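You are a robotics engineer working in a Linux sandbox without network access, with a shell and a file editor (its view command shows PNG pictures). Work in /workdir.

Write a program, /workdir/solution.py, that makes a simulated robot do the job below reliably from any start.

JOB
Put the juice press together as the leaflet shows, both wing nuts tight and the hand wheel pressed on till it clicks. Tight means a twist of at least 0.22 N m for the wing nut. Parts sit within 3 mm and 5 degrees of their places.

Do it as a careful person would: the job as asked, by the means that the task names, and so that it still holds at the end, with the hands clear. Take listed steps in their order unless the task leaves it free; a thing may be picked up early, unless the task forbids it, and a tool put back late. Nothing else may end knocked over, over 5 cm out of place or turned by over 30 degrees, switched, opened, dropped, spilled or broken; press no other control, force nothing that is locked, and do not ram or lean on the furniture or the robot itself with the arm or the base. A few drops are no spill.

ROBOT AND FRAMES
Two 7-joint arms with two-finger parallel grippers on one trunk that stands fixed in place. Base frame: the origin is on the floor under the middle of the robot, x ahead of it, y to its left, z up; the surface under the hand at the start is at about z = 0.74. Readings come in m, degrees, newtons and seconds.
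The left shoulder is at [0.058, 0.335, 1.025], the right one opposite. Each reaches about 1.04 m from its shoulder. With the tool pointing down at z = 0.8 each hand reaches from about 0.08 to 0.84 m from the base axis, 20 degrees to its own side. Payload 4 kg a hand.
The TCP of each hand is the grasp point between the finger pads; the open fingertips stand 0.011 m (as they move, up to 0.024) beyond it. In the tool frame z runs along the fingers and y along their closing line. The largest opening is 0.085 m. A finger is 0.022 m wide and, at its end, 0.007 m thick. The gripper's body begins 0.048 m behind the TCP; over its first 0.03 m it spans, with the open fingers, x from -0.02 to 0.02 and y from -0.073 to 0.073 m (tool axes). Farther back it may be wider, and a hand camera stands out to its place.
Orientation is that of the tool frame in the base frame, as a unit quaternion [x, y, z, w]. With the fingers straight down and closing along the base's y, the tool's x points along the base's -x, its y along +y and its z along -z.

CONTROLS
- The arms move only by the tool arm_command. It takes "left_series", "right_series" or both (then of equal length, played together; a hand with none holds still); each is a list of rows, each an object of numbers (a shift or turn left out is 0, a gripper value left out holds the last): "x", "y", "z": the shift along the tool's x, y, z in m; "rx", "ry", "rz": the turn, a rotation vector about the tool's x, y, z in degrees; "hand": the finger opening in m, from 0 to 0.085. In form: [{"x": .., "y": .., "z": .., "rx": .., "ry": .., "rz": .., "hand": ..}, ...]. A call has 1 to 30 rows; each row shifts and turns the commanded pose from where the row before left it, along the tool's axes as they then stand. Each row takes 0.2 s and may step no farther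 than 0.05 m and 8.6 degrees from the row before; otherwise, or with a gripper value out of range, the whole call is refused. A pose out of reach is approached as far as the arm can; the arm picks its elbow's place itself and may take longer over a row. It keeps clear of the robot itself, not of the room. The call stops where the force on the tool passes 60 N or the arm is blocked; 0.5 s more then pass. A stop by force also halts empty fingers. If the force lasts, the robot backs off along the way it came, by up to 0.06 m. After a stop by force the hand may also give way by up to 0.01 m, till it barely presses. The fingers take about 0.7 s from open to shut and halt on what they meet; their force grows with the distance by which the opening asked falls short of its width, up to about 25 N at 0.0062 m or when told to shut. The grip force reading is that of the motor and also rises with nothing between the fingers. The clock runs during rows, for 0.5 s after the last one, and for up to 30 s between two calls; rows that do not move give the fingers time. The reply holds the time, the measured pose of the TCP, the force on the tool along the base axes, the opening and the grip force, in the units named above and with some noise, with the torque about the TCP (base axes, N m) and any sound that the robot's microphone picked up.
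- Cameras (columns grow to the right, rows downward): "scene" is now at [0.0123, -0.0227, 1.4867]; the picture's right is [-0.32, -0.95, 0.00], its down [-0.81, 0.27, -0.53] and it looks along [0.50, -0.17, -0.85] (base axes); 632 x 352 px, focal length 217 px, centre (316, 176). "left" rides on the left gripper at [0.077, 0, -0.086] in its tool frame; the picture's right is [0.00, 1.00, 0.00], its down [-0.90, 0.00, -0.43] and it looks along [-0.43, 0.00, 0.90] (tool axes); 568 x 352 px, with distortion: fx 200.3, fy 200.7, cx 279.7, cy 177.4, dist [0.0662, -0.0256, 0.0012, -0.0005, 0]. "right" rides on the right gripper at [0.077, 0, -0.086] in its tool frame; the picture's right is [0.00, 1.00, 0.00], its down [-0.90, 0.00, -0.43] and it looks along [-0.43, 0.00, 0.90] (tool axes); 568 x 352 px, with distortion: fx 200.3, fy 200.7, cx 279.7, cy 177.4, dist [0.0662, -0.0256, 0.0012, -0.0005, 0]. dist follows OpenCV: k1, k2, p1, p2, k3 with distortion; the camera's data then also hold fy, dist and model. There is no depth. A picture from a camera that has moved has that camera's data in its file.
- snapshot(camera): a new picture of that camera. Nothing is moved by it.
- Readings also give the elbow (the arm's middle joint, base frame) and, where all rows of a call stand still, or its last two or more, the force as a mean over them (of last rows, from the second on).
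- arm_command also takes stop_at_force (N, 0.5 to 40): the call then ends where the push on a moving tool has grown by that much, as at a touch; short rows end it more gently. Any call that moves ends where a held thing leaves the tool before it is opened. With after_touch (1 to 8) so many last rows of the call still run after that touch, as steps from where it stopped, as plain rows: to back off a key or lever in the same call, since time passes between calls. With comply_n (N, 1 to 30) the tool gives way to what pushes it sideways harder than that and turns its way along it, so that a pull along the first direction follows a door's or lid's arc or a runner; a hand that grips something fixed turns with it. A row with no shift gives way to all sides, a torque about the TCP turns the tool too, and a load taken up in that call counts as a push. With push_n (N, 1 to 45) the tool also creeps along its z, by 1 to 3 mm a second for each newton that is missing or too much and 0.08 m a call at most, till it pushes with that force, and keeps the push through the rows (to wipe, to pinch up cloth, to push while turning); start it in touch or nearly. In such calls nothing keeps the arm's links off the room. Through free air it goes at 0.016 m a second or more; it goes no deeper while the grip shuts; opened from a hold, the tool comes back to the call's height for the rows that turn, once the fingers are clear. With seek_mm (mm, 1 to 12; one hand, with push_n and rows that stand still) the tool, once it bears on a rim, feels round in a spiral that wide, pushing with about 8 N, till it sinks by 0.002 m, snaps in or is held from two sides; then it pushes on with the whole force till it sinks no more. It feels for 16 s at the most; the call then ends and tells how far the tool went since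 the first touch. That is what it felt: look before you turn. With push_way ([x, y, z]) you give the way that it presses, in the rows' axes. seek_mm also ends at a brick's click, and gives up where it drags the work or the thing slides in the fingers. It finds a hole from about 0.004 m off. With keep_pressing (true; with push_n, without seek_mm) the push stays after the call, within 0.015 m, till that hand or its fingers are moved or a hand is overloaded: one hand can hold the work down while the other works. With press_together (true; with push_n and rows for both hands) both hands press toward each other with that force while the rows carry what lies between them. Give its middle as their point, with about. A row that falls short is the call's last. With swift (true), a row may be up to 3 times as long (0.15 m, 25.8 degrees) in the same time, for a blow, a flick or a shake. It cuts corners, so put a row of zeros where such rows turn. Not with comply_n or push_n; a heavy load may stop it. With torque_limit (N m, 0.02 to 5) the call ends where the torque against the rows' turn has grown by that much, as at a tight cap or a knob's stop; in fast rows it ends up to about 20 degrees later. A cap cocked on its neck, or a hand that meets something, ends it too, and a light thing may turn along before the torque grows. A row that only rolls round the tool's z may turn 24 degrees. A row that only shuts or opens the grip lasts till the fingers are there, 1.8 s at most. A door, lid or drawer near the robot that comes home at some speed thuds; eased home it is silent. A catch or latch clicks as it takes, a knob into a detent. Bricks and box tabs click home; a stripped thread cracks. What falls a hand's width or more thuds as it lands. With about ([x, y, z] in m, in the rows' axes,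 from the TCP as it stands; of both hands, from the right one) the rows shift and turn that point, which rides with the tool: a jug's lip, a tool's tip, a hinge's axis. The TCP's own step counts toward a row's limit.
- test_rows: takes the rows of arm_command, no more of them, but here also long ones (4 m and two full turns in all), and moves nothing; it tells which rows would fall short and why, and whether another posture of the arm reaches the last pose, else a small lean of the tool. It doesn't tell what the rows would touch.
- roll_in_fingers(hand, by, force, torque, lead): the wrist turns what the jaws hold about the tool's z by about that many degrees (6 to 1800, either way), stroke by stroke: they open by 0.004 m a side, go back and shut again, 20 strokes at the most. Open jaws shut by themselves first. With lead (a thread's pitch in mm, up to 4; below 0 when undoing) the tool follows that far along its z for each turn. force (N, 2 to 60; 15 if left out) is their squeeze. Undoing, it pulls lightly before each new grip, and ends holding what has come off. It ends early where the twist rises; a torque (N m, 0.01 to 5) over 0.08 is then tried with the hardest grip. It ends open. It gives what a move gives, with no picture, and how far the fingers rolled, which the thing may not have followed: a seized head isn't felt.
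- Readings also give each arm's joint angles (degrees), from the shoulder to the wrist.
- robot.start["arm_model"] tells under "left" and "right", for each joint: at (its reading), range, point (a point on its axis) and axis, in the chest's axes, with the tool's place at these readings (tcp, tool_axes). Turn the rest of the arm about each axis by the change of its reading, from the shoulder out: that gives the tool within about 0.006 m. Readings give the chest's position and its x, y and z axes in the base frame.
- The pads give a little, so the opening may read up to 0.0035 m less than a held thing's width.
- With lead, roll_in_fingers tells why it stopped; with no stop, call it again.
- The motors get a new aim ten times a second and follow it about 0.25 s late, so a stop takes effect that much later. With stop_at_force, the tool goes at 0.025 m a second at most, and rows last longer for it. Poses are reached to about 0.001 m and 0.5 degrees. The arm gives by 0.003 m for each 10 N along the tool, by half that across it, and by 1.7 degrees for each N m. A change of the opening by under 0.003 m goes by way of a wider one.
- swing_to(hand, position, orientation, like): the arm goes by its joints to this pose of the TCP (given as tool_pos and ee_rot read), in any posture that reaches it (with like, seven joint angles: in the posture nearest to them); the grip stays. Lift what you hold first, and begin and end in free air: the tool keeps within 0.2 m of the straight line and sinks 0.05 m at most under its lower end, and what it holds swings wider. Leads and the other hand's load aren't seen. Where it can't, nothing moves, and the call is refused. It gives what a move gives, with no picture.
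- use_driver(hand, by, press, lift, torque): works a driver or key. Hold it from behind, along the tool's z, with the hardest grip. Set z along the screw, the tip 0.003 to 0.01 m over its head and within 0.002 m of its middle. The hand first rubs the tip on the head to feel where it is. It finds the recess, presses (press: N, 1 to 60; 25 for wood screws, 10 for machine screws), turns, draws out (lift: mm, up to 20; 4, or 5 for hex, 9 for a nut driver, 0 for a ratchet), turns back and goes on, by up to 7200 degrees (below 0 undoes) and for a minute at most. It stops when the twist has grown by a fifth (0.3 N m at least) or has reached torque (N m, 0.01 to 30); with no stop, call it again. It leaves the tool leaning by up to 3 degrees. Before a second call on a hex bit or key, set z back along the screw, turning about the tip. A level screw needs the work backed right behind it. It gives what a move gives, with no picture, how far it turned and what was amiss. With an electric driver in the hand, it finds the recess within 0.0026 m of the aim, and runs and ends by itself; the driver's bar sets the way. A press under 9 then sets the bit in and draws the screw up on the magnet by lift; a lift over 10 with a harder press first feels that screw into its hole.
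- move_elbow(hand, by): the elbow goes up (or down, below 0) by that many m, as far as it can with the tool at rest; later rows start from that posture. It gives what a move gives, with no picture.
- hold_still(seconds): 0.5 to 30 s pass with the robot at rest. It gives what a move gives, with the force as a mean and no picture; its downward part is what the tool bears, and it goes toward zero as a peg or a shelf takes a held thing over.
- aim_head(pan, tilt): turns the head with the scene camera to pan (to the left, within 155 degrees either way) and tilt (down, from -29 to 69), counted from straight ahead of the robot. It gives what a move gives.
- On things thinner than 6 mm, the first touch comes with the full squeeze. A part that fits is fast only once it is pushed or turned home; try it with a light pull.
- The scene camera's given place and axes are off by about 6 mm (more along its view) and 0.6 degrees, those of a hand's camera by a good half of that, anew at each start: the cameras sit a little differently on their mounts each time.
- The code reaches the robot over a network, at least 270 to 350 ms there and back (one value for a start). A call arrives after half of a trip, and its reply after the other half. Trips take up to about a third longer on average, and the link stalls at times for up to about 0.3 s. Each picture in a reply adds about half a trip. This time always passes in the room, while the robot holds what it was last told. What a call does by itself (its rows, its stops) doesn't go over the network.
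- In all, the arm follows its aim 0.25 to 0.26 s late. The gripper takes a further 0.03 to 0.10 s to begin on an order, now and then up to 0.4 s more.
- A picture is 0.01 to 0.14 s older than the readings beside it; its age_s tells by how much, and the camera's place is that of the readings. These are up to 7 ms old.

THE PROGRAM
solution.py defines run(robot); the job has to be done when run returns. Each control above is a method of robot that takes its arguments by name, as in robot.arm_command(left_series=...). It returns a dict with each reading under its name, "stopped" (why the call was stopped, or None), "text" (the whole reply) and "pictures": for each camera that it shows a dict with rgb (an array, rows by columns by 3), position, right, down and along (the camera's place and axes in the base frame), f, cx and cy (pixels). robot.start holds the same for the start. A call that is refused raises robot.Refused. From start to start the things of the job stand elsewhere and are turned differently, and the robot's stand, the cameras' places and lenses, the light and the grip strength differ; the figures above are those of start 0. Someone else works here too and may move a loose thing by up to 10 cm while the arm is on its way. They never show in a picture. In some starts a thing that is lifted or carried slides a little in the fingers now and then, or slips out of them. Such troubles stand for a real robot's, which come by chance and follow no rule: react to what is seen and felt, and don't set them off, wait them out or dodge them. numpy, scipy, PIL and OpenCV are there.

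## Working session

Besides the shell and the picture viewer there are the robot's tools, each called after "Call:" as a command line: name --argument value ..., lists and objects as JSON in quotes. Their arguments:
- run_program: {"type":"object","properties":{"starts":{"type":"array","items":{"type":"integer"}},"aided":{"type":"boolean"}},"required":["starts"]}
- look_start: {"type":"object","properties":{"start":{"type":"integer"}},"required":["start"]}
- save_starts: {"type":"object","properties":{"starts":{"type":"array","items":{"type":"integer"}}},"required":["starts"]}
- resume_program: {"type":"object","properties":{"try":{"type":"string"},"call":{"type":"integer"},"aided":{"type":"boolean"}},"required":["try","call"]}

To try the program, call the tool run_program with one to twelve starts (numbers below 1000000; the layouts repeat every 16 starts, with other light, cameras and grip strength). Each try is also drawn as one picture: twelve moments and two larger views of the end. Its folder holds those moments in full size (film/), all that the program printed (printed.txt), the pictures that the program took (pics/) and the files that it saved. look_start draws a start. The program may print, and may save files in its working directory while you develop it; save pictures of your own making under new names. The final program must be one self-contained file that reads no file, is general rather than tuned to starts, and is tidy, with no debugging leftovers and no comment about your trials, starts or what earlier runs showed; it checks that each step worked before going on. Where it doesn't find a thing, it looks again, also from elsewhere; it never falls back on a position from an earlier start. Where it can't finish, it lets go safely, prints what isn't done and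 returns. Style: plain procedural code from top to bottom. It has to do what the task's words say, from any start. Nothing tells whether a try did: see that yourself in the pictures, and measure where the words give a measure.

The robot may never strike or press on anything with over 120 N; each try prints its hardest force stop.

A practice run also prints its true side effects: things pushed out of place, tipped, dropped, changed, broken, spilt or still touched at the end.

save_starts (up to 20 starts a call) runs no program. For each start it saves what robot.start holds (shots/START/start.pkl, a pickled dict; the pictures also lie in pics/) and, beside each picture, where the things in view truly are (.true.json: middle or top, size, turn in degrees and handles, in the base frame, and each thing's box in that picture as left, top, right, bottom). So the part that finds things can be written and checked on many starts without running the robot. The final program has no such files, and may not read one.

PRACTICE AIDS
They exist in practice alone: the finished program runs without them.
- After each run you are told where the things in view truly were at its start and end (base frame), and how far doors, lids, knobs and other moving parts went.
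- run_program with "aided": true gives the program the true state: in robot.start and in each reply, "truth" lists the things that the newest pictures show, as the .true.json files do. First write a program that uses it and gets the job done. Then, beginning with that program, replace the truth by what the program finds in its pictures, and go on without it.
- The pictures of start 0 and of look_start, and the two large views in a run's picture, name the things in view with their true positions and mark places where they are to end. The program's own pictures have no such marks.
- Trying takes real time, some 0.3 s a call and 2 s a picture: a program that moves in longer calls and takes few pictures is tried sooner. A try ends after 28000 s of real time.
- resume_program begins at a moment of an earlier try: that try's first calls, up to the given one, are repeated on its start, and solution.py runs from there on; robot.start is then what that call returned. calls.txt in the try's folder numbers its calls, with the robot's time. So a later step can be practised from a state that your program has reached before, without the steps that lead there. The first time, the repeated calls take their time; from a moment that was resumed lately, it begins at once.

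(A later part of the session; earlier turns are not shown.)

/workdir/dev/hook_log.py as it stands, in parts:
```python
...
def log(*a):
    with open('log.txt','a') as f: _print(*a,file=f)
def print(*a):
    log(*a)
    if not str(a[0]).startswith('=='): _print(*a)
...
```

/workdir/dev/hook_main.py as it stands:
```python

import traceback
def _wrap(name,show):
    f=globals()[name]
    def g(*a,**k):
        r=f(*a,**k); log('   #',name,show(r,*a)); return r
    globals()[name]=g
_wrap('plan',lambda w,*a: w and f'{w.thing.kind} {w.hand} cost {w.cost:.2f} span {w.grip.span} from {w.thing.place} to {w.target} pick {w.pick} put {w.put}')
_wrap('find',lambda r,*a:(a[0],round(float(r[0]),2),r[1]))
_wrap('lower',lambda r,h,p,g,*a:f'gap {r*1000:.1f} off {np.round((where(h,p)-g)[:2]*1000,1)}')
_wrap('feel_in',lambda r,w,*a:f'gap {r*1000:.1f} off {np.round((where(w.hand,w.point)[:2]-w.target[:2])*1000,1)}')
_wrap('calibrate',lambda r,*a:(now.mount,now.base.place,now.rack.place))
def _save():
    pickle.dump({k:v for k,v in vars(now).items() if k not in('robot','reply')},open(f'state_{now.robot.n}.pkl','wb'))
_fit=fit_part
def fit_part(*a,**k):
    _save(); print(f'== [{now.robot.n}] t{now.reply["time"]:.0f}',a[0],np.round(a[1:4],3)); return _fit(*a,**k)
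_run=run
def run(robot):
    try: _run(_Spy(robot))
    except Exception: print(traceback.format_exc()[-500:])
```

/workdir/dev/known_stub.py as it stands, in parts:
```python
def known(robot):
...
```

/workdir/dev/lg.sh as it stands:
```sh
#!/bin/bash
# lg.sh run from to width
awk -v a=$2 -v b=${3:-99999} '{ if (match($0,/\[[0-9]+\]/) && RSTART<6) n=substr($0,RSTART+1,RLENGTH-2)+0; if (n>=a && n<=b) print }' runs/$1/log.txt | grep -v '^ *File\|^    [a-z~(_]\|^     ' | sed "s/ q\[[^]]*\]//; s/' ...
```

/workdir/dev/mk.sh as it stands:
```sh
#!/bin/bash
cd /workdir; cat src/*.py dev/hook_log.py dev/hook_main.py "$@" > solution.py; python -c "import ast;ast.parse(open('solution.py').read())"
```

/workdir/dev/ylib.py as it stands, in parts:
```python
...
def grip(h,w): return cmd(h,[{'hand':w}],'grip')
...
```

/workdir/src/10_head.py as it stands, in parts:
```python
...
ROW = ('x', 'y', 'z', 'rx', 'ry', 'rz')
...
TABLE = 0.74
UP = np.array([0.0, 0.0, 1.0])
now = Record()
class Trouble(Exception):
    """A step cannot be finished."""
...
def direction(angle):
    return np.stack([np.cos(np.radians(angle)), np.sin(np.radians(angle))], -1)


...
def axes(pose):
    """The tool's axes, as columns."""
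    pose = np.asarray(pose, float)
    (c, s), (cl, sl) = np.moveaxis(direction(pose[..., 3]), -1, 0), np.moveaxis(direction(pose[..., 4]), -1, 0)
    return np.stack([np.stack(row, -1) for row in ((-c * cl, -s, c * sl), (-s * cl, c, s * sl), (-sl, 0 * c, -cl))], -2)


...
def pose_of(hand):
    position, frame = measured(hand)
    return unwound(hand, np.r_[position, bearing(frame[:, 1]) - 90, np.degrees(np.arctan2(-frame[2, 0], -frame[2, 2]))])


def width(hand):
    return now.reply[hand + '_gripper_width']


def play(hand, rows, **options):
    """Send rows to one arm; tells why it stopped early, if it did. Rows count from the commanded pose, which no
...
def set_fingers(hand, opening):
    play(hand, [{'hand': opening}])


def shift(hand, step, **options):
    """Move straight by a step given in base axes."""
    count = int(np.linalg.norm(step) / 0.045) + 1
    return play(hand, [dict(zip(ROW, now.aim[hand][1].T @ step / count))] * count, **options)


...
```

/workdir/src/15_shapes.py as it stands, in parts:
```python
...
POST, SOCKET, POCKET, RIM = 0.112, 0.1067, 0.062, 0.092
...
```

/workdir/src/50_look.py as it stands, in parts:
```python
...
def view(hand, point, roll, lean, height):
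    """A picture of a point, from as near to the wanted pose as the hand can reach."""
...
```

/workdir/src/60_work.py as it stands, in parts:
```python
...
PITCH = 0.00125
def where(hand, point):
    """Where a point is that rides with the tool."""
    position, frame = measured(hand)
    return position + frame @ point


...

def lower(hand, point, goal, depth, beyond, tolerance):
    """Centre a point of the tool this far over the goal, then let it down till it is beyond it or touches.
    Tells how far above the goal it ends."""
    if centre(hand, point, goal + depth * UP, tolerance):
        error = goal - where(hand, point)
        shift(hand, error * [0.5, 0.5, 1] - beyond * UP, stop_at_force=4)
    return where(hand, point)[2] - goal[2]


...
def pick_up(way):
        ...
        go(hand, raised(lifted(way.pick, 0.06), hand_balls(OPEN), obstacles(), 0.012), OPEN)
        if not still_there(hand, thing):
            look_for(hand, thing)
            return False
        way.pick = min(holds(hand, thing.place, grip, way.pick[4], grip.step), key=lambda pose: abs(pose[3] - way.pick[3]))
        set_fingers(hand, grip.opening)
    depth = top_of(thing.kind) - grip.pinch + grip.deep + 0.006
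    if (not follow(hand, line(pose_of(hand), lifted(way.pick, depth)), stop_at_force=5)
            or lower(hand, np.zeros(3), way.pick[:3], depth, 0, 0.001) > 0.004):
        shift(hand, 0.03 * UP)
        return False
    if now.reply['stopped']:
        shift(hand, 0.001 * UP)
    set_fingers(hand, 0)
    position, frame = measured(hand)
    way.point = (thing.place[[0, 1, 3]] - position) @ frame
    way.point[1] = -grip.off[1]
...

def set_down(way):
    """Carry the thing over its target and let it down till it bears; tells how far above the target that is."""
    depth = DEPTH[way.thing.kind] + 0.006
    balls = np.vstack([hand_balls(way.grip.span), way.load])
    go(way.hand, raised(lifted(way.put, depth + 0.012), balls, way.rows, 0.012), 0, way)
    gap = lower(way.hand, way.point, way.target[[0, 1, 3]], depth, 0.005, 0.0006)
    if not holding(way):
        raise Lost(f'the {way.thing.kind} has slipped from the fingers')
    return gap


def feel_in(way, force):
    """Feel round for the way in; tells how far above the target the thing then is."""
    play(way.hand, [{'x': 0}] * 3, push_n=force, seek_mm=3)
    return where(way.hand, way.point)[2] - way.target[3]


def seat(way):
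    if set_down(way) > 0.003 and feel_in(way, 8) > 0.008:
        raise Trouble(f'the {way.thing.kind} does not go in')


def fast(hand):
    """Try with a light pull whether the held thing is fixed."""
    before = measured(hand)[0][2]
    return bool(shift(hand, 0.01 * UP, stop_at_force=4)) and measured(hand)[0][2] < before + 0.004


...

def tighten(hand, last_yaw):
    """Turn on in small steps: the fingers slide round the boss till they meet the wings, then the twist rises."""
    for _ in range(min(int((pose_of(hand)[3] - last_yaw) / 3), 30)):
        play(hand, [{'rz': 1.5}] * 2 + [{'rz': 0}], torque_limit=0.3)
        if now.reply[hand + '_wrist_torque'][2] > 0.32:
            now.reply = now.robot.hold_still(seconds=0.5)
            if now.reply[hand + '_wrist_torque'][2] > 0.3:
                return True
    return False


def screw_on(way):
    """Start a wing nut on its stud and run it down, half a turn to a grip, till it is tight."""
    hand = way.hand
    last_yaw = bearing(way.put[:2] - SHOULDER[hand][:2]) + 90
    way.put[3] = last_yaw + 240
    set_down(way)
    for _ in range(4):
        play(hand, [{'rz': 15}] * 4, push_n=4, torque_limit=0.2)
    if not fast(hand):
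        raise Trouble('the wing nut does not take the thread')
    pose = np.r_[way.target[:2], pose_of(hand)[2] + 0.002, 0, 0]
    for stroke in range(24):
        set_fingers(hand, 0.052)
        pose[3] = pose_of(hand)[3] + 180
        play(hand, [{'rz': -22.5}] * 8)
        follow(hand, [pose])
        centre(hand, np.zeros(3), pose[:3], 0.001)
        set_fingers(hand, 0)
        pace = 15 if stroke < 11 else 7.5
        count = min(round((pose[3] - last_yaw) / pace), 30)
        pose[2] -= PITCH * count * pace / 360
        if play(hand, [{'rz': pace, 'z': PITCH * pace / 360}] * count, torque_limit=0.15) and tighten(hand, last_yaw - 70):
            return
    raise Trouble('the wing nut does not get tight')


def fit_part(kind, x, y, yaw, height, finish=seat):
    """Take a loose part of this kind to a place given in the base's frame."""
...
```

Call:
run_program --starts '[0,5,11,13,27,29,43,45]' --aided true

```text
start 0: the program ran to its end; ended at 293 s after 164 calls; force stops 0; side effects: none; picture: runs/016_start0/film.png
truly, at the start (base frame, m): drain plate middle [0.311, 0.102, 0.755], turned 132.0 degrees; juice strainer middle [0.473, 0.278, 0.757], turned 44.0 degrees; oak stave middle [0.464, 0.09, 0.802], turned -62.0 degrees; oak stave middle [0.482, 0.055, 0.802], turned -62.0 degrees; oak stave middle [0.501, 0.019, 0.802], turned -62.0 degrees; oak stave middle [0.52, -0.016, 0.802], turned -62.0 degrees; oak stave middle [0.539, -0.051, 0.802], turned -62.0 degrees; oak stave middle [0.558, -0.087, 0.802], turned -62.0 degrees; oak stave middle [0.525, 0.123, 0.802], turned -62.0 degrees; oak stave middle [0.544, 0.088, 0.802], turned -62.0 degrees; oak stave middle [0.563, 0.052, 0.802], turned -62.0 degrees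; oak stave middle [0.582, 0.017, 0.802], turned -62.0 degrees; oak stave middle [0.601, -0.018, 0.802], turned -62.0 degrees; oak stave middle [0.619, -0.054, 0.802], turned -62.0 degrees; basket hoop middle [0.311, -0.398, 0.749], turned 9.0 degrees; press head middle [0.536, -0.463, 0.798], turned 61.0 degrees
truly, at the end (base frame, m): drain plate middle [0.311, 0.102, 0.755], turned 132.0 degrees; juice strainer middle [0.473, 0.278, 0.757], turned 44.0 degrees; oak stave middle [0.464, 0.09, 0.802], turned -62.0 degrees; oak stave middle [0.482, 0.055, 0.802], turned -62.0 degrees; oak stave middle [0.501, 0.019, 0.802], turned -62.0 degrees; oak stave middle [0.52, -0.016, 0.802], turned -62.0 degrees; oak stave middle [0.539, -0.051, 0.802], turned -62.0 degrees; oak stave middle [0.558, -0.087, 0.802], turned -62.0 degrees; oak stave middle [0.525, 0.123, 0.802], turned -62.0 degrees; oak stave middle [0.544, 0.088, 0.802], turned -62.0 degrees; oak stave middle [0.563, 0.052, 0.802], turned -62.0 degrees; oak stave middle [0.582, 0.017, 0.802], turned -62.0 degrees; oak stave middle [0.601, -0.018, 0.802], turned -62.0 degrees; oak stave middle [0.619, -0.054, 0.802], turned -62.0 degrees; basket hoop middle [0.311, -0.398, 0.749], turned 9.0 degrees; press head middle [0.471, -0.26, 0.898], turned 90.0 degrees

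start 5: the program ran to its end; ended at 292 s after 161 calls; force stops 0; side effects: none; picture: runs/016_start5/film.png
truly, at the start (base frame, m): drain plate middle [0.514, 0.016, 0.755], turned -146.0 degrees; juice strainer middle [0.408, -0.151, 0.757], turned 47.0 degrees; oak stave middle [0.654, 0.087, 0.802], turned -96.0 degrees; oak stave middle [0.65, 0.047, 0.802], turned -96.0 degrees; oak stave middle [0.645, 0.008, 0.802], turned -96.0 degrees; oak stave middle [0.641, -0.032, 0.802], turned -96.0 degrees; oak stave middle [0.636, -0.072, 0.802], turned -96.0 degrees; oak stave middle [0.632, -0.112, 0.802], turned -96.0 degrees; oak stave middle [0.724, 0.079, 0.802], turned -96.0 degrees; oak stave middle [0.719, 0.04, 0.802], turned -96.0 degrees; oak stave middle [0.715, 0.0, 0.802], turned -96.0 degrees; oak stave middle [0.71, -0.04, 0.802], turned -96.0 degrees; oak stave middle [0.706, -0.08, 0.802], turned -96.0 degrees; oak stave middle [0.701, -0.119, 0.802], turned -96.0 degrees; basket hoop middle [0.418, -0.484, 0.749], turned 102.0 degrees; press head middle [0.62, -0.561, 0.798], turned -70.0 degrees
truly, at the end (base frame, m): drain plate middle [0.514, 0.016, 0.755], turned -146.0 degrees; juice strainer middle [0.408, -0.151, 0.757], turned 47.0 degrees; oak stave middle [0.654, 0.087, 0.802], turned -96.0 degrees; oak stave middle [0.65, 0.047, 0.802], turned -96.0 degrees; oak stave middle [0.645, 0.008, 0.802], turned -96.0 degrees; oak stave middle [0.641, -0.032, 0.802], turned -96.0 degrees; oak stave middle [0.636, -0.072, 0.802], turned -96.0 degrees; oak stave middle [0.632, -0.112, 0.802], turned -96.0 degrees; oak stave middle [0.724, 0.079, 0.802], turned -96.0 degrees; oak stave middle [0.719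, 0.04, 0.802], turned -96.0 degrees; oak stave middle [0.715, 0.0, 0.802], turned -96.0 degrees; oak stave middle [0.71, -0.04, 0.802], turned -96.0 degrees; oak stave middle [0.706, -0.08, 0.802], turned -96.0 degrees; oak stave middle [0.701, -0.119, 0.802], turned -96.0 degrees; basket hoop middle [0.418, -0.484, 0.749], turned 102.0 degrees; press head middle [0.571, -0.261, 0.898], turned 90.0 degrees

start 11: the program ran to its end; ended at 491 s after 177 calls; force stops 0; side effects: none; picture: runs/016_start11/film.png
truly, at the start (base frame, m): drain plate middle [0.398, -0.132, 0.755], turned -29.0 degrees; juice strainer middle [0.297, 0.002, 0.757], turned -63.0 degrees; oak stave middle [0.474, 0.198, 0.802], turned -92.0 degrees; oak stave middle [0.473, 0.158, 0.802], turned -92.0 degrees; oak stave middle [0.471, 0.118, 0.802], turned -92.0 degrees; oak stave middle [0.47, 0.078, 0.802], turned -92.0 degrees; oak stave middle [0.469, 0.038, 0.802], turned -92.0 degrees; oak stave middle [0.468, -0.002, 0.802], turned -92.0 degrees; oak stave middle [0.544, 0.197, 0.802], turned -92.0 degrees; oak stave middle [0.542, 0.157, 0.802], turned -92.0 degrees; oak stave middle [0.541, 0.117, 0.802], turned -92.0 degrees; oak stave middle [0.54, 0.077, 0.802], turned -92.0 degrees; oak stave middle [0.539, 0.037, 0.802], turned -92.0 degrees; oak stave middle [0.538, -0.003, 0.802], turned -92.0 degrees; basket hoop middle [0.326, -0.43, 0.749], turned 104.0 degrees; press head middle [0.593, -0.425, 0.798], turned 97.0 degrees
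truly, at the end (base frame, m): drain plate middle [0.398, -0.132, 0.755], turned -29.0 degrees; juice strainer middle [0.297, 0.002, 0.757], turned -63.0 degrees; oak stave middle [0.439, -0.157, 0.818], turned -150.0 degrees; oak stave middle [0.501, -0.264, 0.818], turned -150.0 degrees; oak stave middle [0.439, -0.264, 0.818], turned 150.0 degrees; oak stave middle [0.524, -0.241, 0.818], turned -120.0 degrees; oak stave middle [0.532, -0.21, 0.818], turned -91.0 degrees; oak stave middle [0.501, -0.157, 0.818], turned 150.0 degrees; oak stave middle [0.47, -0.148, 0.818], turned 179.0 degrees; oak stave middle [0.416, -0.179, 0.818], turned -121.0 degrees; oak stave middle [0.416, -0.241, 0.818], turned -60.0 degrees; oak stave middle [0.524, -0.179, 0.818], turned 120.0 degrees; oak stave middle [0.408, -0.21, 0.818], turned -91.0 degrees; oak stave middle [0.47, -0.272, 0.818], turned 0.0 degrees; basket hoop middle [0.326, -0.43, 0.749], turned 104.0 degrees; press head middle [0.593, -0.425, 0.798], turned 97.0 degrees

start 13: the program ran to its end; ended at 386 s after 163 calls; force stops 0; side effects: none; picture: runs/016_start13/film.png
truly, at the start (base frame, m): drain plate middle [0.436, 0.092, 0.755], turned -106.0 degrees; juice strainer middle [0.371, -0.078, 0.757], turned -150.0 degrees; oak stave middle [0.555, 0.145, 0.802], turned -90.0 degrees; oak stave middle [0.555, 0.105, 0.802], turned -90.0 degrees; oak stave middle [0.555, 0.065, 0.802], turned -90.0 degrees; oak stave middle [0.555, 0.025, 0.802], turned -90.0 degrees; oak stave middle [0.555, -0.015, 0.802], turned -90.0 degrees; oak stave middle [0.555, -0.055, 0.802], turned -90.0 degrees; oak stave middle [0.625, 0.145, 0.802], turned -90.0 degrees; oak stave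 middle [0.625, 0.105, 0.802], turned -90.0 degrees; oak stave middle [0.625, 0.065, 0.802], turned -90.0 degrees; oak stave middle [0.625, 0.025, 0.802], turned -90.0 degrees; oak stave middle [0.625, -0.015, 0.802], turned -90.0 degrees; oak stave middle [0.625, -0.055, 0.802], turned -90.0 degrees; basket hoop middle [0.525, -0.491, 0.749], turned 148.0 degrees; press head middle [0.713, -0.675, 0.798], turned 97.0 degrees
truly, at the end (base frame, m): drain plate middle [0.436, 0.092, 0.755], turned -106.0 degrees; juice strainer middle [0.371, -0.078, 0.757], turned -150.0 degrees; oak stave middle [0.649, -0.155, 0.745], turned -101.0 degrees; oak stave middle [0.539, -0.313, 0.818], turned 150.0 degrees; oak stave middle [0.601, -0.313, 0.818], turned -151.0 degrees; oak stave middle [0.623, -0.291, 0.818], turned -120.0 degrees; oak stave middle [0.516, -0.29, 0.818], turned -61.0 degrees; oak stave middle [0.57, -0.322, 0.818], turned 1.0 degrees; oak stave middle [0.539, -0.206, 0.818], turned -150.0 degrees; oak stave middle [0.601, -0.206, 0.818], turned -30.0 degrees; oak stave middle [0.516, -0.228, 0.818], turned -120.0 degrees; oak stave middle [0.508, -0.259, 0.818], turned -90.0 degrees; oak stave middle [0.632, -0.26, 0.818], turned -90.0 degrees; oak stave middle [0.57, -0.198, 0.818], turned 0.0 degrees; basket hoop middle [0.525, -0.491, 0.749], turned 148.0 degrees; press head middle [0.713, -0.675, 0.798], turned 97.0 degrees
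LOST the stave has slipped from the fingers 113

start 27: the program ran to its end; ended at 453 s after 178 calls; force stops 0; side effects: none; picture: runs/016_start27/film.png
truly, at the start (base frame, m): drain plate middle [0.398, -0.132, 0.755], turned -29.0 degrees; juice strainer middle [0.297, 0.002, 0.757], turned -63.0 degrees; oak stave middle [0.474, 0.199, 0.802], turned -91.0 degrees; oak stave middle [0.472, 0.159, 0.802], turned -91.0 degrees; oak stave middle [0.471, 0.119, 0.802], turned -91.0 degrees; oak stave middle [0.47, 0.079, 0.802], turned -91.0 degrees; oak stave middle [0.469, 0.039, 0.802], turned -91.0 degrees; oak stave middle [0.468, -0.001, 0.802], turned -91.0 degrees; oak stave middle [0.543, 0.197, 0.802], turned -91.0 degrees; oak stave middle [0.542, 0.157, 0.802], turned -91.0 degrees; oak stave middle [0.541, 0.117, 0.802], turned -91.0 degrees; oak stave middle [0.54, 0.077, 0.802], turned -91.0 degrees; oak stave middle [0.539, 0.037, 0.802], turned -91.0 degrees; oak stave middle [0.538, -0.003, 0.802], turned -91.0 degrees; basket hoop middle [0.326, -0.43, 0.749], turned 104.0 degrees; press head middle [0.593, -0.425, 0.798], turned 97.0 degrees
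truly, at the end (base frame, m): drain plate middle [0.398, -0.132, 0.755], turned -29.0 degrees; juice strainer middle [0.297, 0.002, 0.757], turned -63.0 degrees; oak stave middle [0.439, -0.157, 0.818], turned -150.0 degrees; oak stave middle [0.501, -0.264, 0.818], turned -150.0 degrees; oak stave middle [0.439, -0.264, 0.818], turned 150.0 degrees; oak stave middle [0.524, -0.241, 0.818], turned -121.0 degrees; oak stave middle [0.532, -0.209, 0.818], turned -90.0 degrees; oak stave middle [0.501, -0.156, 0.818], turned 150.0 degrees; oak stave middle [0.47, -0.148, 0.818], turned 180.0 degrees; oak stave middle [0.416, -0.179, 0.818], turned -120.0 degrees; oak stave middle [0.416, -0.241, 0.818], turned -60.0 degrees; oak stave middle [0.524, -0.179, 0.818], turned 120.0 degrees; oak stave middle [0.408, -0.21, 0.818], turned -90.0 degrees; oak stave middle [0.47, -0.275, 0.818], turned 0.0 degrees; basket hoop middle [0.326, -0.43, 0.749], turned 104.0 degrees; press head middle [0.593, -0.425, 0.798], turned 97.0 degrees

start 29: the program ran to its end; ended at 414 s after 179 calls; force stops 0; side effects: none; picture: runs/016_start29/film.png
truly, at the start (base frame, m): drain plate middle [0.436, 0.092, 0.755], turned -106.0 degrees; juice strainer middle [0.371, -0.078, 0.757], turned -150.0 degrees; oak stave middle [0.555, 0.145, 0.802], turned -90.0 degrees; oak stave middle [0.555, 0.105, 0.802], turned -90.0 degrees; oak stave middle [0.555, 0.065, 0.802], turned -90.0 degrees; oak stave middle [0.555, 0.025, 0.802], turned -90.0 degrees; oak stave middle [0.555, -0.015, 0.802], turned -90.0 degrees; oak stave middle [0.555, -0.055, 0.802], turned -90.0 degrees; oak stave middle [0.625, 0.145, 0.802], turned -90.0 degrees; oak stave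 middle [0.625, 0.105, 0.802], turned -90.0 degrees; oak stave middle [0.625, 0.065, 0.802], turned -90.0 degrees; oak stave middle [0.625, 0.025, 0.802], turned -90.0 degrees; oak stave middle [0.625, -0.015, 0.802], turned -90.0 degrees; oak stave middle [0.625, -0.055, 0.802], turned -90.0 degrees; basket hoop middle [0.524, -0.491, 0.749], turned 148.0 degrees; press head middle [0.712, -0.675, 0.798], turned 97.0 degrees
truly, at the end (base frame, m): drain plate middle [0.436, 0.092, 0.755], turned -106.0 degrees; juice strainer middle [0.371, -0.078, 0.757], turned -150.0 degrees; oak stave middle [0.624, -0.229, 0.818], turned 120.0 degrees; oak stave middle [0.539, -0.313, 0.818], turned 150.0 degrees; oak stave middle [0.6, -0.314, 0.818], turned -150.0 degrees; oak stave middle [0.623, -0.291, 0.818], turned -120.0 degrees; oak stave middle [0.517, -0.291, 0.818], turned -60.0 degrees; oak stave middle [0.57, -0.322, 0.818], turned 1.0 degrees; oak stave middle [0.539, -0.206, 0.818], turned -149.0 degrees; oak stave middle [0.601, -0.206, 0.818], turned -30.0 degrees; oak stave middle [0.516, -0.229, 0.818], turned -120.0 degrees; oak stave middle [0.508, -0.26, 0.818], turned -90.0 degrees; oak stave middle [0.632, -0.26, 0.818], turned -90.0 degrees; oak stave middle [0.57, -0.198, 0.818], turned 0.0 degrees; basket hoop middle [0.524, -0.491, 0.749], turned 148.0 degrees; press head middle [0.712, -0.675, 0.798], turned 97.0 degrees

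start 43: the program ran to its end; ended at 425 s after 165 calls; force stops 0; side effects: none; picture: runs/016_start43/film.png
truly, at the start (base frame, m): drain plate middle [0.398, -0.132, 0.755], turned -29.0 degrees; juice strainer middle [0.297, 0.002, 0.757], turned -63.0 degrees; oak stave middle [0.474, 0.199, 0.802], turned -91.0 degrees; oak stave middle [0.472, 0.159, 0.802], turned -91.0 degrees; oak stave middle [0.471, 0.119, 0.802], turned -91.0 degrees; oak stave middle [0.47, 0.079, 0.802], turned -91.0 degrees; oak stave middle [0.469, 0.039, 0.802], turned -91.0 degrees; oak stave middle [0.468, -0.001, 0.802], turned -91.0 degrees; oak stave middle [0.543, 0.197, 0.802], turned -91.0 degrees; oak stave middle [0.542, 0.157, 0.802], turned -91.0 degrees; oak stave middle [0.541, 0.117, 0.802], turned -91.0 degrees; oak stave middle [0.54, 0.077, 0.802], turned -91.0 degrees; oak stave middle [0.539, 0.037, 0.802], turned -91.0 degrees; oak stave middle [0.538, -0.003, 0.802], turned -91.0 degrees; basket hoop middle [0.326, -0.43, 0.749], turned 104.0 degrees; press head middle [0.593, -0.425, 0.798], turned 97.0 degrees
truly, at the end (base frame, m): drain plate middle [0.398, -0.132, 0.755], turned -29.0 degrees; juice strainer middle [0.297, 0.002, 0.757], turned -63.0 degrees; oak stave middle [0.439, -0.156, 0.818], turned -149.0 degrees; oak stave middle [0.501, -0.263, 0.818], turned -150.0 degrees; oak stave middle [0.439, -0.264, 0.818], turned 150.0 degrees; oak stave middle [0.524, -0.241, 0.818], turned -120.0 degrees; oak stave middle [0.532, -0.21, 0.818], turned -90.0 degrees; oak stave middle [0.501, -0.156, 0.818], turned 150.0 degrees; oak stave middle [0.47, -0.148, 0.818], turned 179.0 degrees; oak stave middle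 [0.417, -0.179, 0.818], turned -120.0 degrees; oak stave middle [0.416, -0.241, 0.818], turned -60.0 degrees; oak stave middle [0.524, -0.179, 0.818], turned 120.0 degrees; oak stave middle [0.408, -0.209, 0.818], turned -90.0 degrees; oak stave middle [0.47, -0.272, 0.818], turned 1.0 degrees; basket hoop middle [0.326, -0.43, 0.749], turned 104.0 degrees; press head middle [0.593, -0.425, 0.798], turned 97.0 degrees

start 45: the program ran to its end; ended at 367 s after 182 calls; force stops 0; side effects: none; picture: runs/016_start45/film.png
truly, at the start (base frame, m): drain plate middle [0.436, 0.092, 0.755], turned -106.0 degrees; juice strainer middle [0.371, -0.078, 0.757], turned -150.0 degrees; oak stave middle [0.555, 0.145, 0.802], turned -90.0 degrees; oak stave middle [0.555, 0.105, 0.802], turned -90.0 degrees; oak stave middle [0.555, 0.065, 0.802], turned -90.0 degrees; oak stave middle [0.555, 0.025, 0.802], turned -90.0 degrees; oak stave middle [0.555, -0.015, 0.802], turned -90.0 degrees; oak stave middle [0.555, -0.055, 0.802], turned -90.0 degrees; oak stave middle [0.625, 0.145, 0.802], turned -90.0 degrees; oak stave middle [0.625, 0.105, 0.802], turned -90.0 degrees; oak stave middle [0.625, 0.065, 0.802], turned -90.0 degrees; oak stave middle [0.625, 0.025, 0.802], turned -90.0 degrees; oak stave middle [0.625, -0.015, 0.802], turned -90.0 degrees; oak stave middle [0.625, -0.055, 0.802], turned -90.0 degrees; basket hoop middle [0.525, -0.491, 0.749], turned 148.0 degrees; press head middle [0.713, -0.675, 0.798], turned 97.0 degrees
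truly, at the end (base frame, m): drain plate middle [0.436, 0.092, 0.755], turned -106.0 degrees; juice strainer middle [0.371, -0.078, 0.757], turned -150.0 degrees; oak stave middle [0.624, -0.229, 0.818], turned 120.0 degrees; oak stave middle [0.539, -0.313, 0.818], turned 150.0 degrees; oak stave middle [0.601, -0.313, 0.818], turned -150.0 degrees; oak stave middle [0.623, -0.291, 0.818], turned -120.0 degrees; oak stave middle [0.516, -0.291, 0.818], turned -60.0 degrees; oak stave middle [0.57, -0.322, 0.818], turned 0.0 degrees; oak stave middle [0.539, -0.206, 0.818], turned -150.0 degrees; oak stave middle [0.602, -0.206, 0.818], turned -30.0 degrees; oak stave middle [0.516, -0.229, 0.818], turned -120.0 degrees; oak stave middle [0.508, -0.26, 0.818], turned -90.0 degrees; oak stave middle [0.632, -0.26, 0.818], turned -90.0 degrees; oak stave middle [0.57, -0.195, 0.818], turned 0.0 degrees; basket hoop middle [0.525, -0.491, 0.749], turned 148.0 degrees; press head middle [0.713, -0.675, 0.798], turned 97.0 degrees
```

```bash
cd /workdir; for s in 0 5; do grep '# tq' runs/016_start$s/log.txt | awk '{$1="";$2="";print}' | tr -d ' ' | sed 's/False//' | tr '\n' ' '; echo; grep -h heard runs/016_start$s/log.txt | tail -2 | cut -c1-200; done; for s in 11 13 27 29 43 45; do echo "-- $s"; grep -h 'inhand' runs/016_start$s/log.txt | sed 's/   # inhand //; s/oak stave//; s/tilt 0//; s/  */ /g' | tr '\n' ';' | cut -c1-900; echo; grep -h '# lower\|# feel_in\|inhand' runs/016_start$s/log.txt | awk '/inhand/{f=1;next} f&&/lower/{printf " |%s",$4; f=0} /feel_in/{printf ">%s",$4}'; echo; done; dev/lg.sh 016_start13 108 126 600 | grep -v 'pic r\|view>go'
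```

```text
3[0.14]0.01924.9 6[0.17]0.01924.5 9[0.13,0.08,0.03,0.0]0.01925.1 12[0.08]0.01924.5 15[0.13]0.01924.4 18[0.19,0.07,0.08,0.16]0.018825.1 21[0.2]0.019524.9 24[0.26]0.019524.7 27[0.29,0.2,0.24,0.1]0.019524.9 30[0.42]0.019523.9 33[0.41]0.019524.9 36[0.53,0.48,0.31,0.34]0.019524.6 39[0.63]0.019424.7 42[0.67]0.019424.8 45[0.72,0.6,0.53,0.47]0.019424.6 48[0.85]0.019424.7 51[0.87]0.019925.3 54[0.95,0.78,0.74,0.79]0.019924.6 57[1.04]0.020925.2 60[1.17]0.02124.6 63[1.21,0.95,0.84,0.86]0.021824.5 66[1.27]0.022325.5 69[1.26]0.023624.9 72[1.33,1.0,1.01,0.94]0.023324.8 75[1.42]0.024625.0 78[1.39]0.024725.0 81[1.55,1.21,0.95,1.06]0.025725.7 84[1.59]0.026125.1 87[1.78]0.027425.1 90[1.7,1.51,1.3,1.23]0.028225.3 93[1.8]0.028824.3 96[1.85]0.0325.0 99[1.91,1.57,1.25,1.39]0.030425.2 102[2.15]0.031324.9 
3[0.17]0.018340.6 6[0.2]0.018340.8 9[0.26,0.13,0.08,0.05]0.018340.7 12[0.15]0.018740.8 15[0.28]0.018741.3 18[0.25,0.11,0.11,0.11]0.018740.7 21[0.23]0.018740.9 24[0.23]0.018740.7 27[0.3,0.07,0.2,0.15]0.018740.9 30[0.38]0.018741.0 33[0.36]0.018741.2 36[0.44,0.4,0.27,0.27]0.018841.1 39[0.39]0.018840.8 42[0.66]0.019140.5 45[0.68,0.48,0.43,0.37]0.018741.2 48[0.58]0.019240.6 51[0.78]0.019240.9 54[0.97,0.83,0.67,0.61]0.019240.7 57[1.03]0.019240.7 60[1.09]0.019840.6 63[1.19,0.99,0.93,0.91]0.019140.7 66[1.21]0.019441.1 69[1.48]0.019440.7 72[1.57,1.23,1.21,0.99]0.019640.9 75[1.56]0.0240.7 78[1.72]0.0240.3 81[1.68,1.5,1.3,1.35]0.0240.8 84[1.81]0.020240.9 87[1.83]0.020741.0 90[2.01,1.58,1.38,1.47]0.021340.8 93[1.94]0.022141.0 96[2.1]0.022441.0 99[2.15,1.86,1.64,1.52]0.022740.4 102[2.24]0.023740.5 
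-- 11
 [-1.4 -0.5 1.4] ; [-0.5 -0. -0.4] ; [1.6 0.6 0.1] ; [2.4 0.3 0.3] ; [ 1.5 0.4 -0.3] ; [ 0.8 0.3 -0. ] ; [1.3 0.7 0.1] ; [-0.7 0.2 -0.6] ; [ 1.5 -0.3 -0.3] ; [-0.4 -0.1 -0.5] ; [ 1.9 0.4 -0.4] ; [ 1.4 1.1 -1.1] tilt 1;

 |14.2>-0.5 |11.9>-1.9 |12.6>0.1 |14.5>-0.4 |12.9>-1.1 |2.4 |12.5>-1.4 |11.0>-1.6 |12.8>-0.2 |11.7>-1.2 |13.7>-0.2 |12.5>-0.1
-- 13
 [ 1.4 0.2 -0.8] tilt 1; [ 0.5 0.3 -0.2] ; [-1.6 -0.3 0.7] ; [-1.2 -0.3 0.4] ; [-1. -0.9 -0.2] ; [-0.8 -0.2 4.2] tilt 1; [-0.5 -0.3 -0.5] ; [-0.5 -0.1 -1. ] ; [-1.2 -0.7 -0.5] ; [ 0.5 -0.4 -1.2] ; [-1.9 -0. 1.2] ;

 |12.5>-1.3 |13.0>0.1 |12.8>-0.4 |13.5>0.4 |-0.3 |3.7>3.0 |-0.0 |-0.3 |-0.2 |0.1 |0.2
-- 27
 [-1.2 -0.3 -0.7] tilt 1; [-1.1 1.2 1.7] ; [1.4 0.4 0.4] ; [ 2.3 -0.6 -0. ] ; [ 0.8 0.4 -0.1] ; [ 1. -0.3 -0.2] ; [ 1.2 -0.1 -0.3] ; [-0.6 -0.4 -0.1] ; [ 2.2 -0.5 -0.1] ; [-1.6 0.5 0.1] ; [1.6 0.3 0.1] ; [ 1.9 0.2 -0.4] ;

 |13.1>-2.4 |12.4>-1.8 |12.9>0.0 |14.8>0.0 |12.1>-1.2 |0.0 |12.4>-1.4 |-0.2 |14.5>-0.3 |-0.1 |13.9>-0.4 |13.3>-0.5
-- 29
 [ 1.2 -0.7 0.4] ; [ 1.1 0.2 -0.5] ; [-2.3 -0.3 0.1] ; [-1.9 0. -0.3] ; [-1.6 -1.8 2.5] tilt 1; [-1.6 -0.1 -0.5] ; [-1. -0.5 -0.4] ; [-1.3 -0.4 -0.7] ; [-2. 0.5 -0.3] ; [-2.1 -1.1 -0.4] ; [ 1.5 -0.4 -0.1] ; [-1.7 -0.7 -0.6] ;

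 |12.5>-0.7 |0.4 |0.0 |13.0>0.0 |2.7 |12.9>0.0 |-0.1 |0.0 |13.8>0.2 |15.4>1.8 |13.2>0.2 |12.8>-0.4
-- 43
 [-0.6 -0.5 -0.2] tilt 1; [-0.5 0. -0.6] tilt 2; [ 2.3 0.3 -0.3] ; [ 2.3 -0.5 -0.2] tilt 1; [ 1.2 -0.1 0.1] ; [ 1.2 -0.2 0.3] ; [ 0.4 -0.1 0.1] tilt 1; [-1.3 -0. 2.4] ; [ 2. 0.1 -0.3] ; [-0.9 0.8 -0.2] ; [ 2.9 -0. 0.1] ; [ 1.7 0.5 -0.7] ;

 |12.9>-1.4 |12.2>-1.4 |14.2>0.1 |14.4>-0.1 |12.9>0.0 |-0.0 |12.3>0.1 |2.3 |14.9>-0.1 |0.0 |14.2>-0.1 |13.9>-0.2
-- 45
 [ 0.6 -0.3 -0.1] tilt 1; [ 0.3 -0.4 -0.2] tilt 1; [-1.2 -0.2 -0.2] ; [-1.6 -0.5 0.3] tilt 1; [-1.4 -0.3 -0.2] ; [-0.9 0. -0. ] ; [-0.4 -0. -0.1] ; [-0.2 -0.1 0.3] ; [-0.9 0.2 -0.2] ; [-1.4 -0.8 -0.5] ; [ 0.7 -0.1 -0.5] ; [-1.3 -0.2 -1.4] ;

 |12.7>-0.3 |13.0>-0.1 |-0.0 |13.0>0.1 |0.0 |-0.2 |0.3 |0.0 |13.1>0.1 |0.0 |-0.3 |0.1
 [108] t276.4 pick_up>pick_up r 555.8 144.4 883.6 y269.9 l-8.2 s0.1 F[-0.8,0.9,1.3] w21.5 {sf: 5} 
 [109] t277.4 lower>centre r 554.5 145.0 883.5 y269.9 l-8.2 s0.1 F[0.3,-0.3,-0.1] w21.5 {sf: 5} 
 [110] t279.5 g>lower r 554.2 144.6 852.6 y269.9 l-8.2 s0.1 F[0.3,-0.2,1.0] w21.5 {sf: 4} 
 # lower gap -0.2 off [-0.3 0.1]
 [111] t280.7 pick_up>set_finge r 554.1 144.7 852.9 y269.9 l-8.2 s0.1 F[-1.0,-0.4,-1.0] w10.4 
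 [112] t281.7 pick_up>pick_up r 553.6 143.9 872.3 y269.9 l-8.1 s-0.0 F[-0.6,-0.2,-0.7] w10.4 
 [113] t286.7 set_down>go r 610.0 -157.9 982.3 y147.5 l-8.2 s0.4 F[1.2,-0.5,-0.3] w0.0 row 21: the held thing left the tool ['heard: thud']
 # slip row 21 of 24 [[0.554, 0.144, 0.903], [0.554, 0.144, 0.933], [0.554, 0.144, 0.964], [0.557, 0.125, 0.964], [0.561, 0.107, 0.964], [0.564, 0.088, 0.964], [0.568, 0.07, 0.964], [0.571, 0.051, 0.964], [0.575, 0.033, 0.964], [0.578, 0.014, 0.964], [0.582, -0.004, 0.964], [0.585, -0.023, 0.964], [0.588, -0.041, 0.964], [0.592, -0.06, 0.964], [0.595, -0.078, 0.964], [0.599, -0.097, 0.965], [0.602, -0.115, 0.979], [0.606, -0.134, 0.979], [0.609, -0.152, 0.979], [0.612, -0.171, 0.979], [0.616, -0.189, 0.979], [0.619, -0.208, 0.987], [0.623, -0.226, 0.987], [0.623, -0.226, 0.981]]
LOST the stave has slipped from the fingers 113
 [114] t287.7 _run>fit_part r 609.8 -156.6 1011.9 y147.7 l-8.0 s0.1 F[-0.2,-0.2,-0.1] w0.0 
 # truth [('oak stave', [0.649, -0.155, 0.745], [0.024, 0.01, 0.1], -101.0, 90, [0.74, 0.75]), ('oak stave', [0.539, -0.313, 0.818], [0.024, 0.01, 0.1], 150.0, 0, [0.768, 0.868]), ('oak stave', [0.601, -0.313, 0.818], [0.024, 0.01, 0.1], -151.0, 0, [0.768, 0.868]), ('oak stave', [0.623, -0.291, 0.818], [0.024, 0.01, 0.1], -120.0, 0, [0.768, 0.868]), ('oak stave', [0.516, -0.29, 0.818], [0.024, 0.01, 0.1], -61.0, 0, [0.768, 0.868]), ('oak stave', [0.57, -0.322, 0.818], [0.024, 0.01, 0.1], 1.0, 0, [0.768, 0.868]), ('oak stave', [0.625, 0.145, 0.802], [0.024, 0.01, 0.1], -90.0, 0, [0.752, 0.852])
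== [126] t310 stave [ -0.054 0.031 240. ]
 # plan stave right cost 0.83 span 0.01 from [ 0.6249 0.0662 89.9899 0.752 ] to [ 0.5163 -0.2279 240.0213 0.768 ] pick [ 0.6249 0.0642 0.8528 269.9899 -8. ] put [ 0.5154 -0.2296 0.8688 240.0213 -8. ]
```

```bash
cd /workdir && T=1 dev/lg.sh 016_start27 3 34 190 | grep -v 'pic \|centre' | head -40; python -c "
import cv2
i=cv2.imread('runs/016_start27/film.png'); j=cv2.imread('runs/016_start45/film.png')
import numpy as np
cv2.imwrite('pics/a.png',np.hstack([i[600:,640:],j[600:,640:]]))"
```

```text
 [3] t21.1 pick_up>go r 542.5 -5.0 890.7 y178.3 l8.0 s-0.1 F[0.1,0.3,-0.4] T[0.0,0.01,-0.02] w31.6 
 [4] t22.1 pick_up>pick_up r 542.0 -4.5 884.7 y178.3 l8.0 s-0.2 F[0.6,-0.2,0.6] T[-0.02,0.02,-0.01] w31.3 {sf: 5} 
 [6] t24.9 g>lower r 540.2 -4.8 858.5 y178.3 l8.0 s-0.1 F[-0.3,0.0,0.2] T[0.0,0.0,0.02] w31.0 {sf: 4} 
 # lower gap 0.1 off [-0.6 0.3]
 [7] t26.1 pick_up>set_finge r 540.1 -4.8 858.7 y178.3 l8.0 s-0.1 F[0.5,0.6,-0.1] T[0.0,0.0,0.02] w23.8 
 [8] t27.1 pick_up>pick_up r 539.9 -5.8 878.6 y178.3 l8.0 s-0.1 F[0.3,0.2,-0.4] T[-0.03,0.03,0.0] w23.8 
 [9] t31.7 set_down>go r 470.9 -272.2 905.8 y270.2 l7.9 s-0.2 F[0.0,0.4,-0.5] T[-0.01,-0.03,0.0] w23.8 
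 # inhand oak stave [-1.2 -0.3 -0.7] tilt 1
 [14] t36.9 g>lower r 470.9 -272.4 887.8 y270.2 l7.9 s-0.1 F[-0.3,0.1,-1.1] T[0.0,-0.02,0.01] w23.8 {sf: 4} row 1: TOUCH 
 # lower gap 13.1 off [0.2 0.3]
 [15] t55.3 g>feel_in r 470.8 -276.4 872.3 y269.8 l7.9 s0.1 F[0.7,0.6,6.6] T[0.15,0.02,0.02] w23.8 {'push_n': 8, 'seek_mm': 3} 
 # feel_in gap -2.4 off [ 0.5 -3.7]
 [16] t56.9 let_go>set_finge r 470.7 -276.4 872.3 y269.8 l7.8 s0.2 F[0.1,-0.2,0.2] T[-0.01,0.01,0.03] w31.3 
 [17] t58.0 fit_part>let_go r 470.1 -276.2 899.8 y270.2 l7.9 s-0.2 F[-1.1,0.1,-0.8] T[0.01,0.04,0.01] w31.3 
== [17] t58 stave [ 0. 0.062 180. ]
 # plan stave left cost 2.68 span 0.024 from [ 0.5438 0.1955 88.4617 0.752 ] to [ 0.4702 -0.1492 180.0105 0.768 ] pick [ 0.5438 0.1955 0.8571 178.4617 0. ] put [ 0.4702 -0.1492 0.8731 90.010
 [18] t63.3 go>go r 299.8 -551.3 1119.3 y150.0 l-0.1 s-0.3 F[1.1,-0.8,-0.2] T[0.0,0.01,0.02] w85.1 
 [19] t67.3 pick_up>go l 543.4 194.9 887.7 y178.4 l0.3 s0.1 F[-0.1,0.6,-1.1] T[0.01,0.01,-0.02] w31.1 
 [20] t68.3 pick_up>pick_up l 543.2 196.4 882.4 y178.5 l0.0 s-0.3 F[-0.4,-0.3,0.1] T[-0.01,0.02,-0.01] w31.1 {sf: 5} 
 [21] t70.1 g>lower l 544.1 195.7 856.9 y178.4 l0.0 s-0.3 F[-0.3,-0.3,0.1] T[0.04,-0.01,-0.01] w31.1 {sf: 4} 
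 # lower gap -0.2 off [ 0.6 -0.4]
 [22] t71.3 pick_up>set_finge l 543.9 195.9 856.5 y178.4 l0.0 s-0.3 F[0.0,-0.4,-0.7] T[0.02,0.03,-0.02] w23.9 
 [23] t72.3 pick_up>pick_up l 544.2 196.0 877.3 y178.5 l0.0 s-0.3 F[0.0,0.1,-0.8] T[-0.02,0.01,0.01] w23.9 
 [24] t77.0 set_down>go l 469.8 -149.1 907.2 y90.2 l-0.4 s-0.1 F[0.8,0.6,0.5] T[-0.04,0.02,0.01] w23.9 
 # inhand oak stave [-1.1 1.2 1.7] tilt 0
 [29] t82.3 g>lower l 470.2 -148.8 884.9 y90.1 l-0.2 s-0.2 F[-0.1,-0.4,0.3] T[0.03,0.04,0.02] w23.9 {sf: 4} row 1: TOUCH 
 # lower gap 12.4 off [ 0.5 -0.1]
 [30] t100.5 g>feel_in l 471.1 -151.3 870.7 y88.9 l-0.2 s-0.2 F[-0.9,0.0,7.1] T[0.12,0.02,0.03] w23.9 {'push_n': 8, 'seek_mm': 3} 
 # feel_in gap -1.8 off [ 1.6 -2.7]
 [31] t102.1 let_go>set_finge l 470.8 -151.4 870.7 y88.9 l-0.1 s-0.2 F[-0.7,0.6,0.1] T[0.03,0.0,-0.03] w31.3 
 [32] t103.1 fit_part>let_go l 471.6 -150.5 897.3 y89.8 l-0.2 s-0.3 F[-1.2,0.9,-0.1] T[0.0,0.0,-0.04] w31.3 
== [32] t103 stave [ 0.031 -0.054 30. ]
 # plan stave right cost 0.21 span 0.01 from [ 0.4727 0.1574 88.4617 0.752 ] to [ 0.5013 -0.2649 30.0105 0.768 ] pick [ 0.4727 0.1574 0.8515 268.4617 0. ] put [ 0.5013 -0.2649 0.8675 210.010
 [33] t109.2 go>go l 297.6 500.2 1120.2 y210.6 l0.2 s-0.1 F[0.2,-0.1,0.3] T[-0.01,0.01,0.0] w85.0 
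 [34] t114.9 pick_up>go r 471.8 157.8 889.5 y268.5 l-0.0 s0.0 F[0.0,-1.1,-0.8] T[-0.01,0.02,0.01] w22.0 
```

View /workdir/pics/a.png

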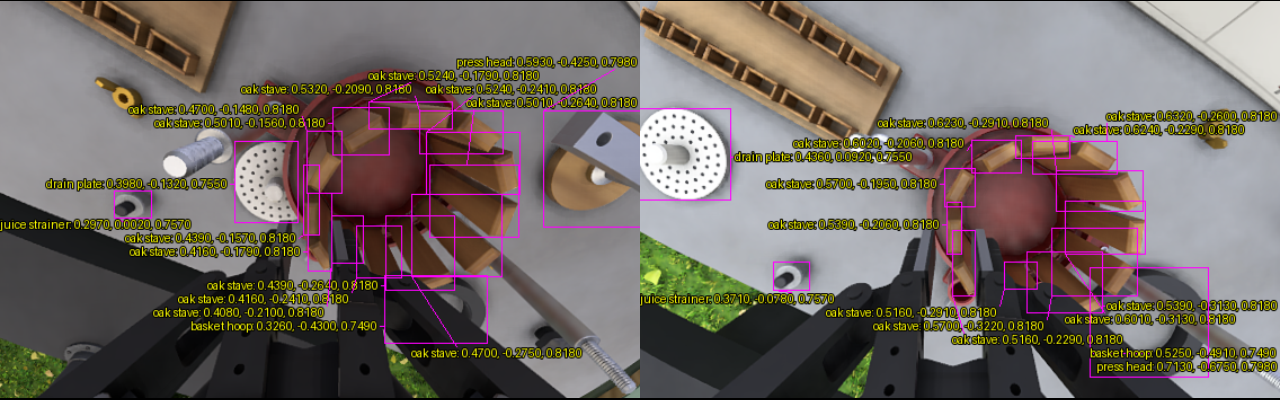

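```bash
cd /workdir && python - <<'EOF'
p='src/60_work.py'; s=open(p).read()
s=s.replace("def lower(hand, point, goal, depth, beyond, tolerance):","def lower(hand, point, goal, depth, beyond, tolerance, force):")
s=s.replace("- beyond * UP, stop_at_force=4)","- beyond * UP, stop_at_force=force)")
s=s.replace("way.pick[:3], depth, 0, 0.001)","way.pick[:3], depth, 0, 0.001, 4)")
s=s.replace("def set_down(way):","def set_down(way, force):").replace("depth, 0.005, 0.0006)","depth, 0.006, 0.0007, force)")
a=s.index('def seat('); b=s.index('def fast(')
s=s[:a]+'''def seat(way):
    if set_down(way, 10) > 0.003:
        if feel_in(way, 8) > 0.008:
            raise Trouble(f'the {way.thing.kind} does not go in')
        shift(way.hand, (way.target[[0, 1, 3]] - where(way.hand, way.point)) * [0.7, 0.7, 0], stop_at_force=6)


'''+s[b:]
s=s.replace('''    set_down(way)
    if 'snap' ''','''    set_down(way, 10)
    if 'snap' ''').replace("    set_down(way)\n    for _ in range(4):","    set_down(way, 4)\n    for _ in range(4):")
a=s.index('def tighten('); b=s.index('def screw_on(')
s=s[:a]+'''def tighten(hand):
    """Turn on in small steps: the fingers slide round the boss till they meet the wings, then the twist rises."""
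    for _ in range(10):
        play(hand, [{'rz': 3.5}] * 2)
        if now.reply[hand + '_wrist_torque'][2] > 0.6:
            return True
    return False


'''+s[b:]
a=s.index("    for stroke in range(24):"); b=s.index("    raise Trouble('the wing nut does not get tight')")
s=s[:a]+'''    for _ in range(22):
        pose[3] = pose_of(hand)[3] + 180
        play(hand, [{'hand': 0.052}] + [{'rz': -22.5}] * 8)
        follow(hand, [pose])
        set_fingers(hand, 0)
        count = round((pose[3] - last_yaw) / 18)
        pose[2] -= PITCH * count / 20
        if play(hand, [{'rz': 18, 'z': PITCH / 20}] * count, torque_limit=0.15) and tighten(hand):
            return
'''+s[b:]
open(p,'w').write(s)
EOF
cat > dev/drop.py <<'EOF'

_drop=[None]
_fl=follow
def follow(hand,path,opening=None,**o):
    if _drop[0] is None or opening!=0: return _fl(hand,path,opening,**o)
    f=_drop[0]; _drop[0]=None
    path=np.array(path); k=int(f*(len(path)-1))
    position,frame=now.aim[hand]; rows=[]
    for pose,nf in zip(path[:k+4],axes(path[:k+4])):
        st=np.r_[frame.T@(pose[:3]-position),Rotation.from_matrix(frame.T@nf).as_rotvec(degrees=True)]
        st=st/max(1,np.linalg.norm(st[:3])/.0495,np.linalg.norm(st[3:])/8.5)
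        rows.append(dict(zip(ROW,st))); position,frame=pose[:3],nf
    rows[k]['hand']=min(width(hand)+0.008,0.085)
    if len(rows)>30: play(hand,rows[:-8]); rows=rows[-8:]
    play(hand,rows); set_fingers(hand,0)
    log('   # dropped at row',k,'of',len(path),path[k])
    return False
EOF
cat > dev/e4.py <<'EOF'

CAP=520
_pu=pick_up
def pick_up(way):
    global _way
    _way=way; return _pu(way)
def drop(*a):
    _drop[0]=rng.random()
    try: fit_part(*a)
    except Lost as e:
        h=_way.hand; p=pose_of(h); ps=[]; T=[]
        shift(h,0.03*UP)
        for roll,lean in ((-130,0),(-65,-15),(0,-25),(0,10),(65,-15),(130,0)):
            ps.append(view(h,np.r_[p[:2],TABLE+0.02],roll,lean,1.0)); T.append(now.robot.last_truth)
        for q in ps: q.rgb=q.rgb.astype(np.float16)
        pickle.dump(dict(pics=ps,truth=T,hand=h,pose=p,index=[t is _way.thing for t in now.things].index(True),now={k:v for k,v in vars(now).items() if k not in('robot','reply')}),open(f'drop_{now.robot.n}.pkl','wb'))
        _way.thing.fitted=True; _way.thing.place=np.array([2,2,0,0.])
    except Trouble as e: print('TROUBLE',e); _way.thing.fitted=True; set_fingers(_way.hand,_way.grip.opening); shift(_way.hand,0.05*UP)
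def fit_(*a):
    try: fit_part(*a)
    except Trouble as e: print('TROUBLE',e); _way.thing.fitted=True; set_fingers(_way.hand,_way.grip.opening); shift(_way.hand,0.05*UP)
def _run(robot):
    global rng
    k=known(robot); rng=np.random.default_rng(k+100)
    (drop if k in(0,13) else fit_)('drain plate',0,0,0,0.028)
    drop('strainer', -SOCKET, 0, 0, 0.022)
    plan_={0:'ddfdfdfd',2:'fdfdffdfdd',11:'fffdffdfdfdd',13:'dfdfdfdd'}[k]
    for what,angle in zip(plan_,(-90, 90, -60, -120, -30, -150, 0, 180, 30, 150, 60, 120)):
        (drop if what=='d' else fit_)('stave', *POCKET * direction(angle), angle + 90, 0.028)
    drop('hoop', 0, 0, 0, 0.115)
    drop('hand wheel', 0, 0, 0, 0.205, press_on)
    drop('wing nut', 0, -POST, 0, 0.192, screw_on)
    drop('wing nut', 0, POST, 0, 0.192, screw_on)
    drop('press head', 0, 0, 90, 0.100)
EOF
dev/mk.sh dev/known_stub.py dev/drop.py dev/e4.py
```

```text
(no output)
```

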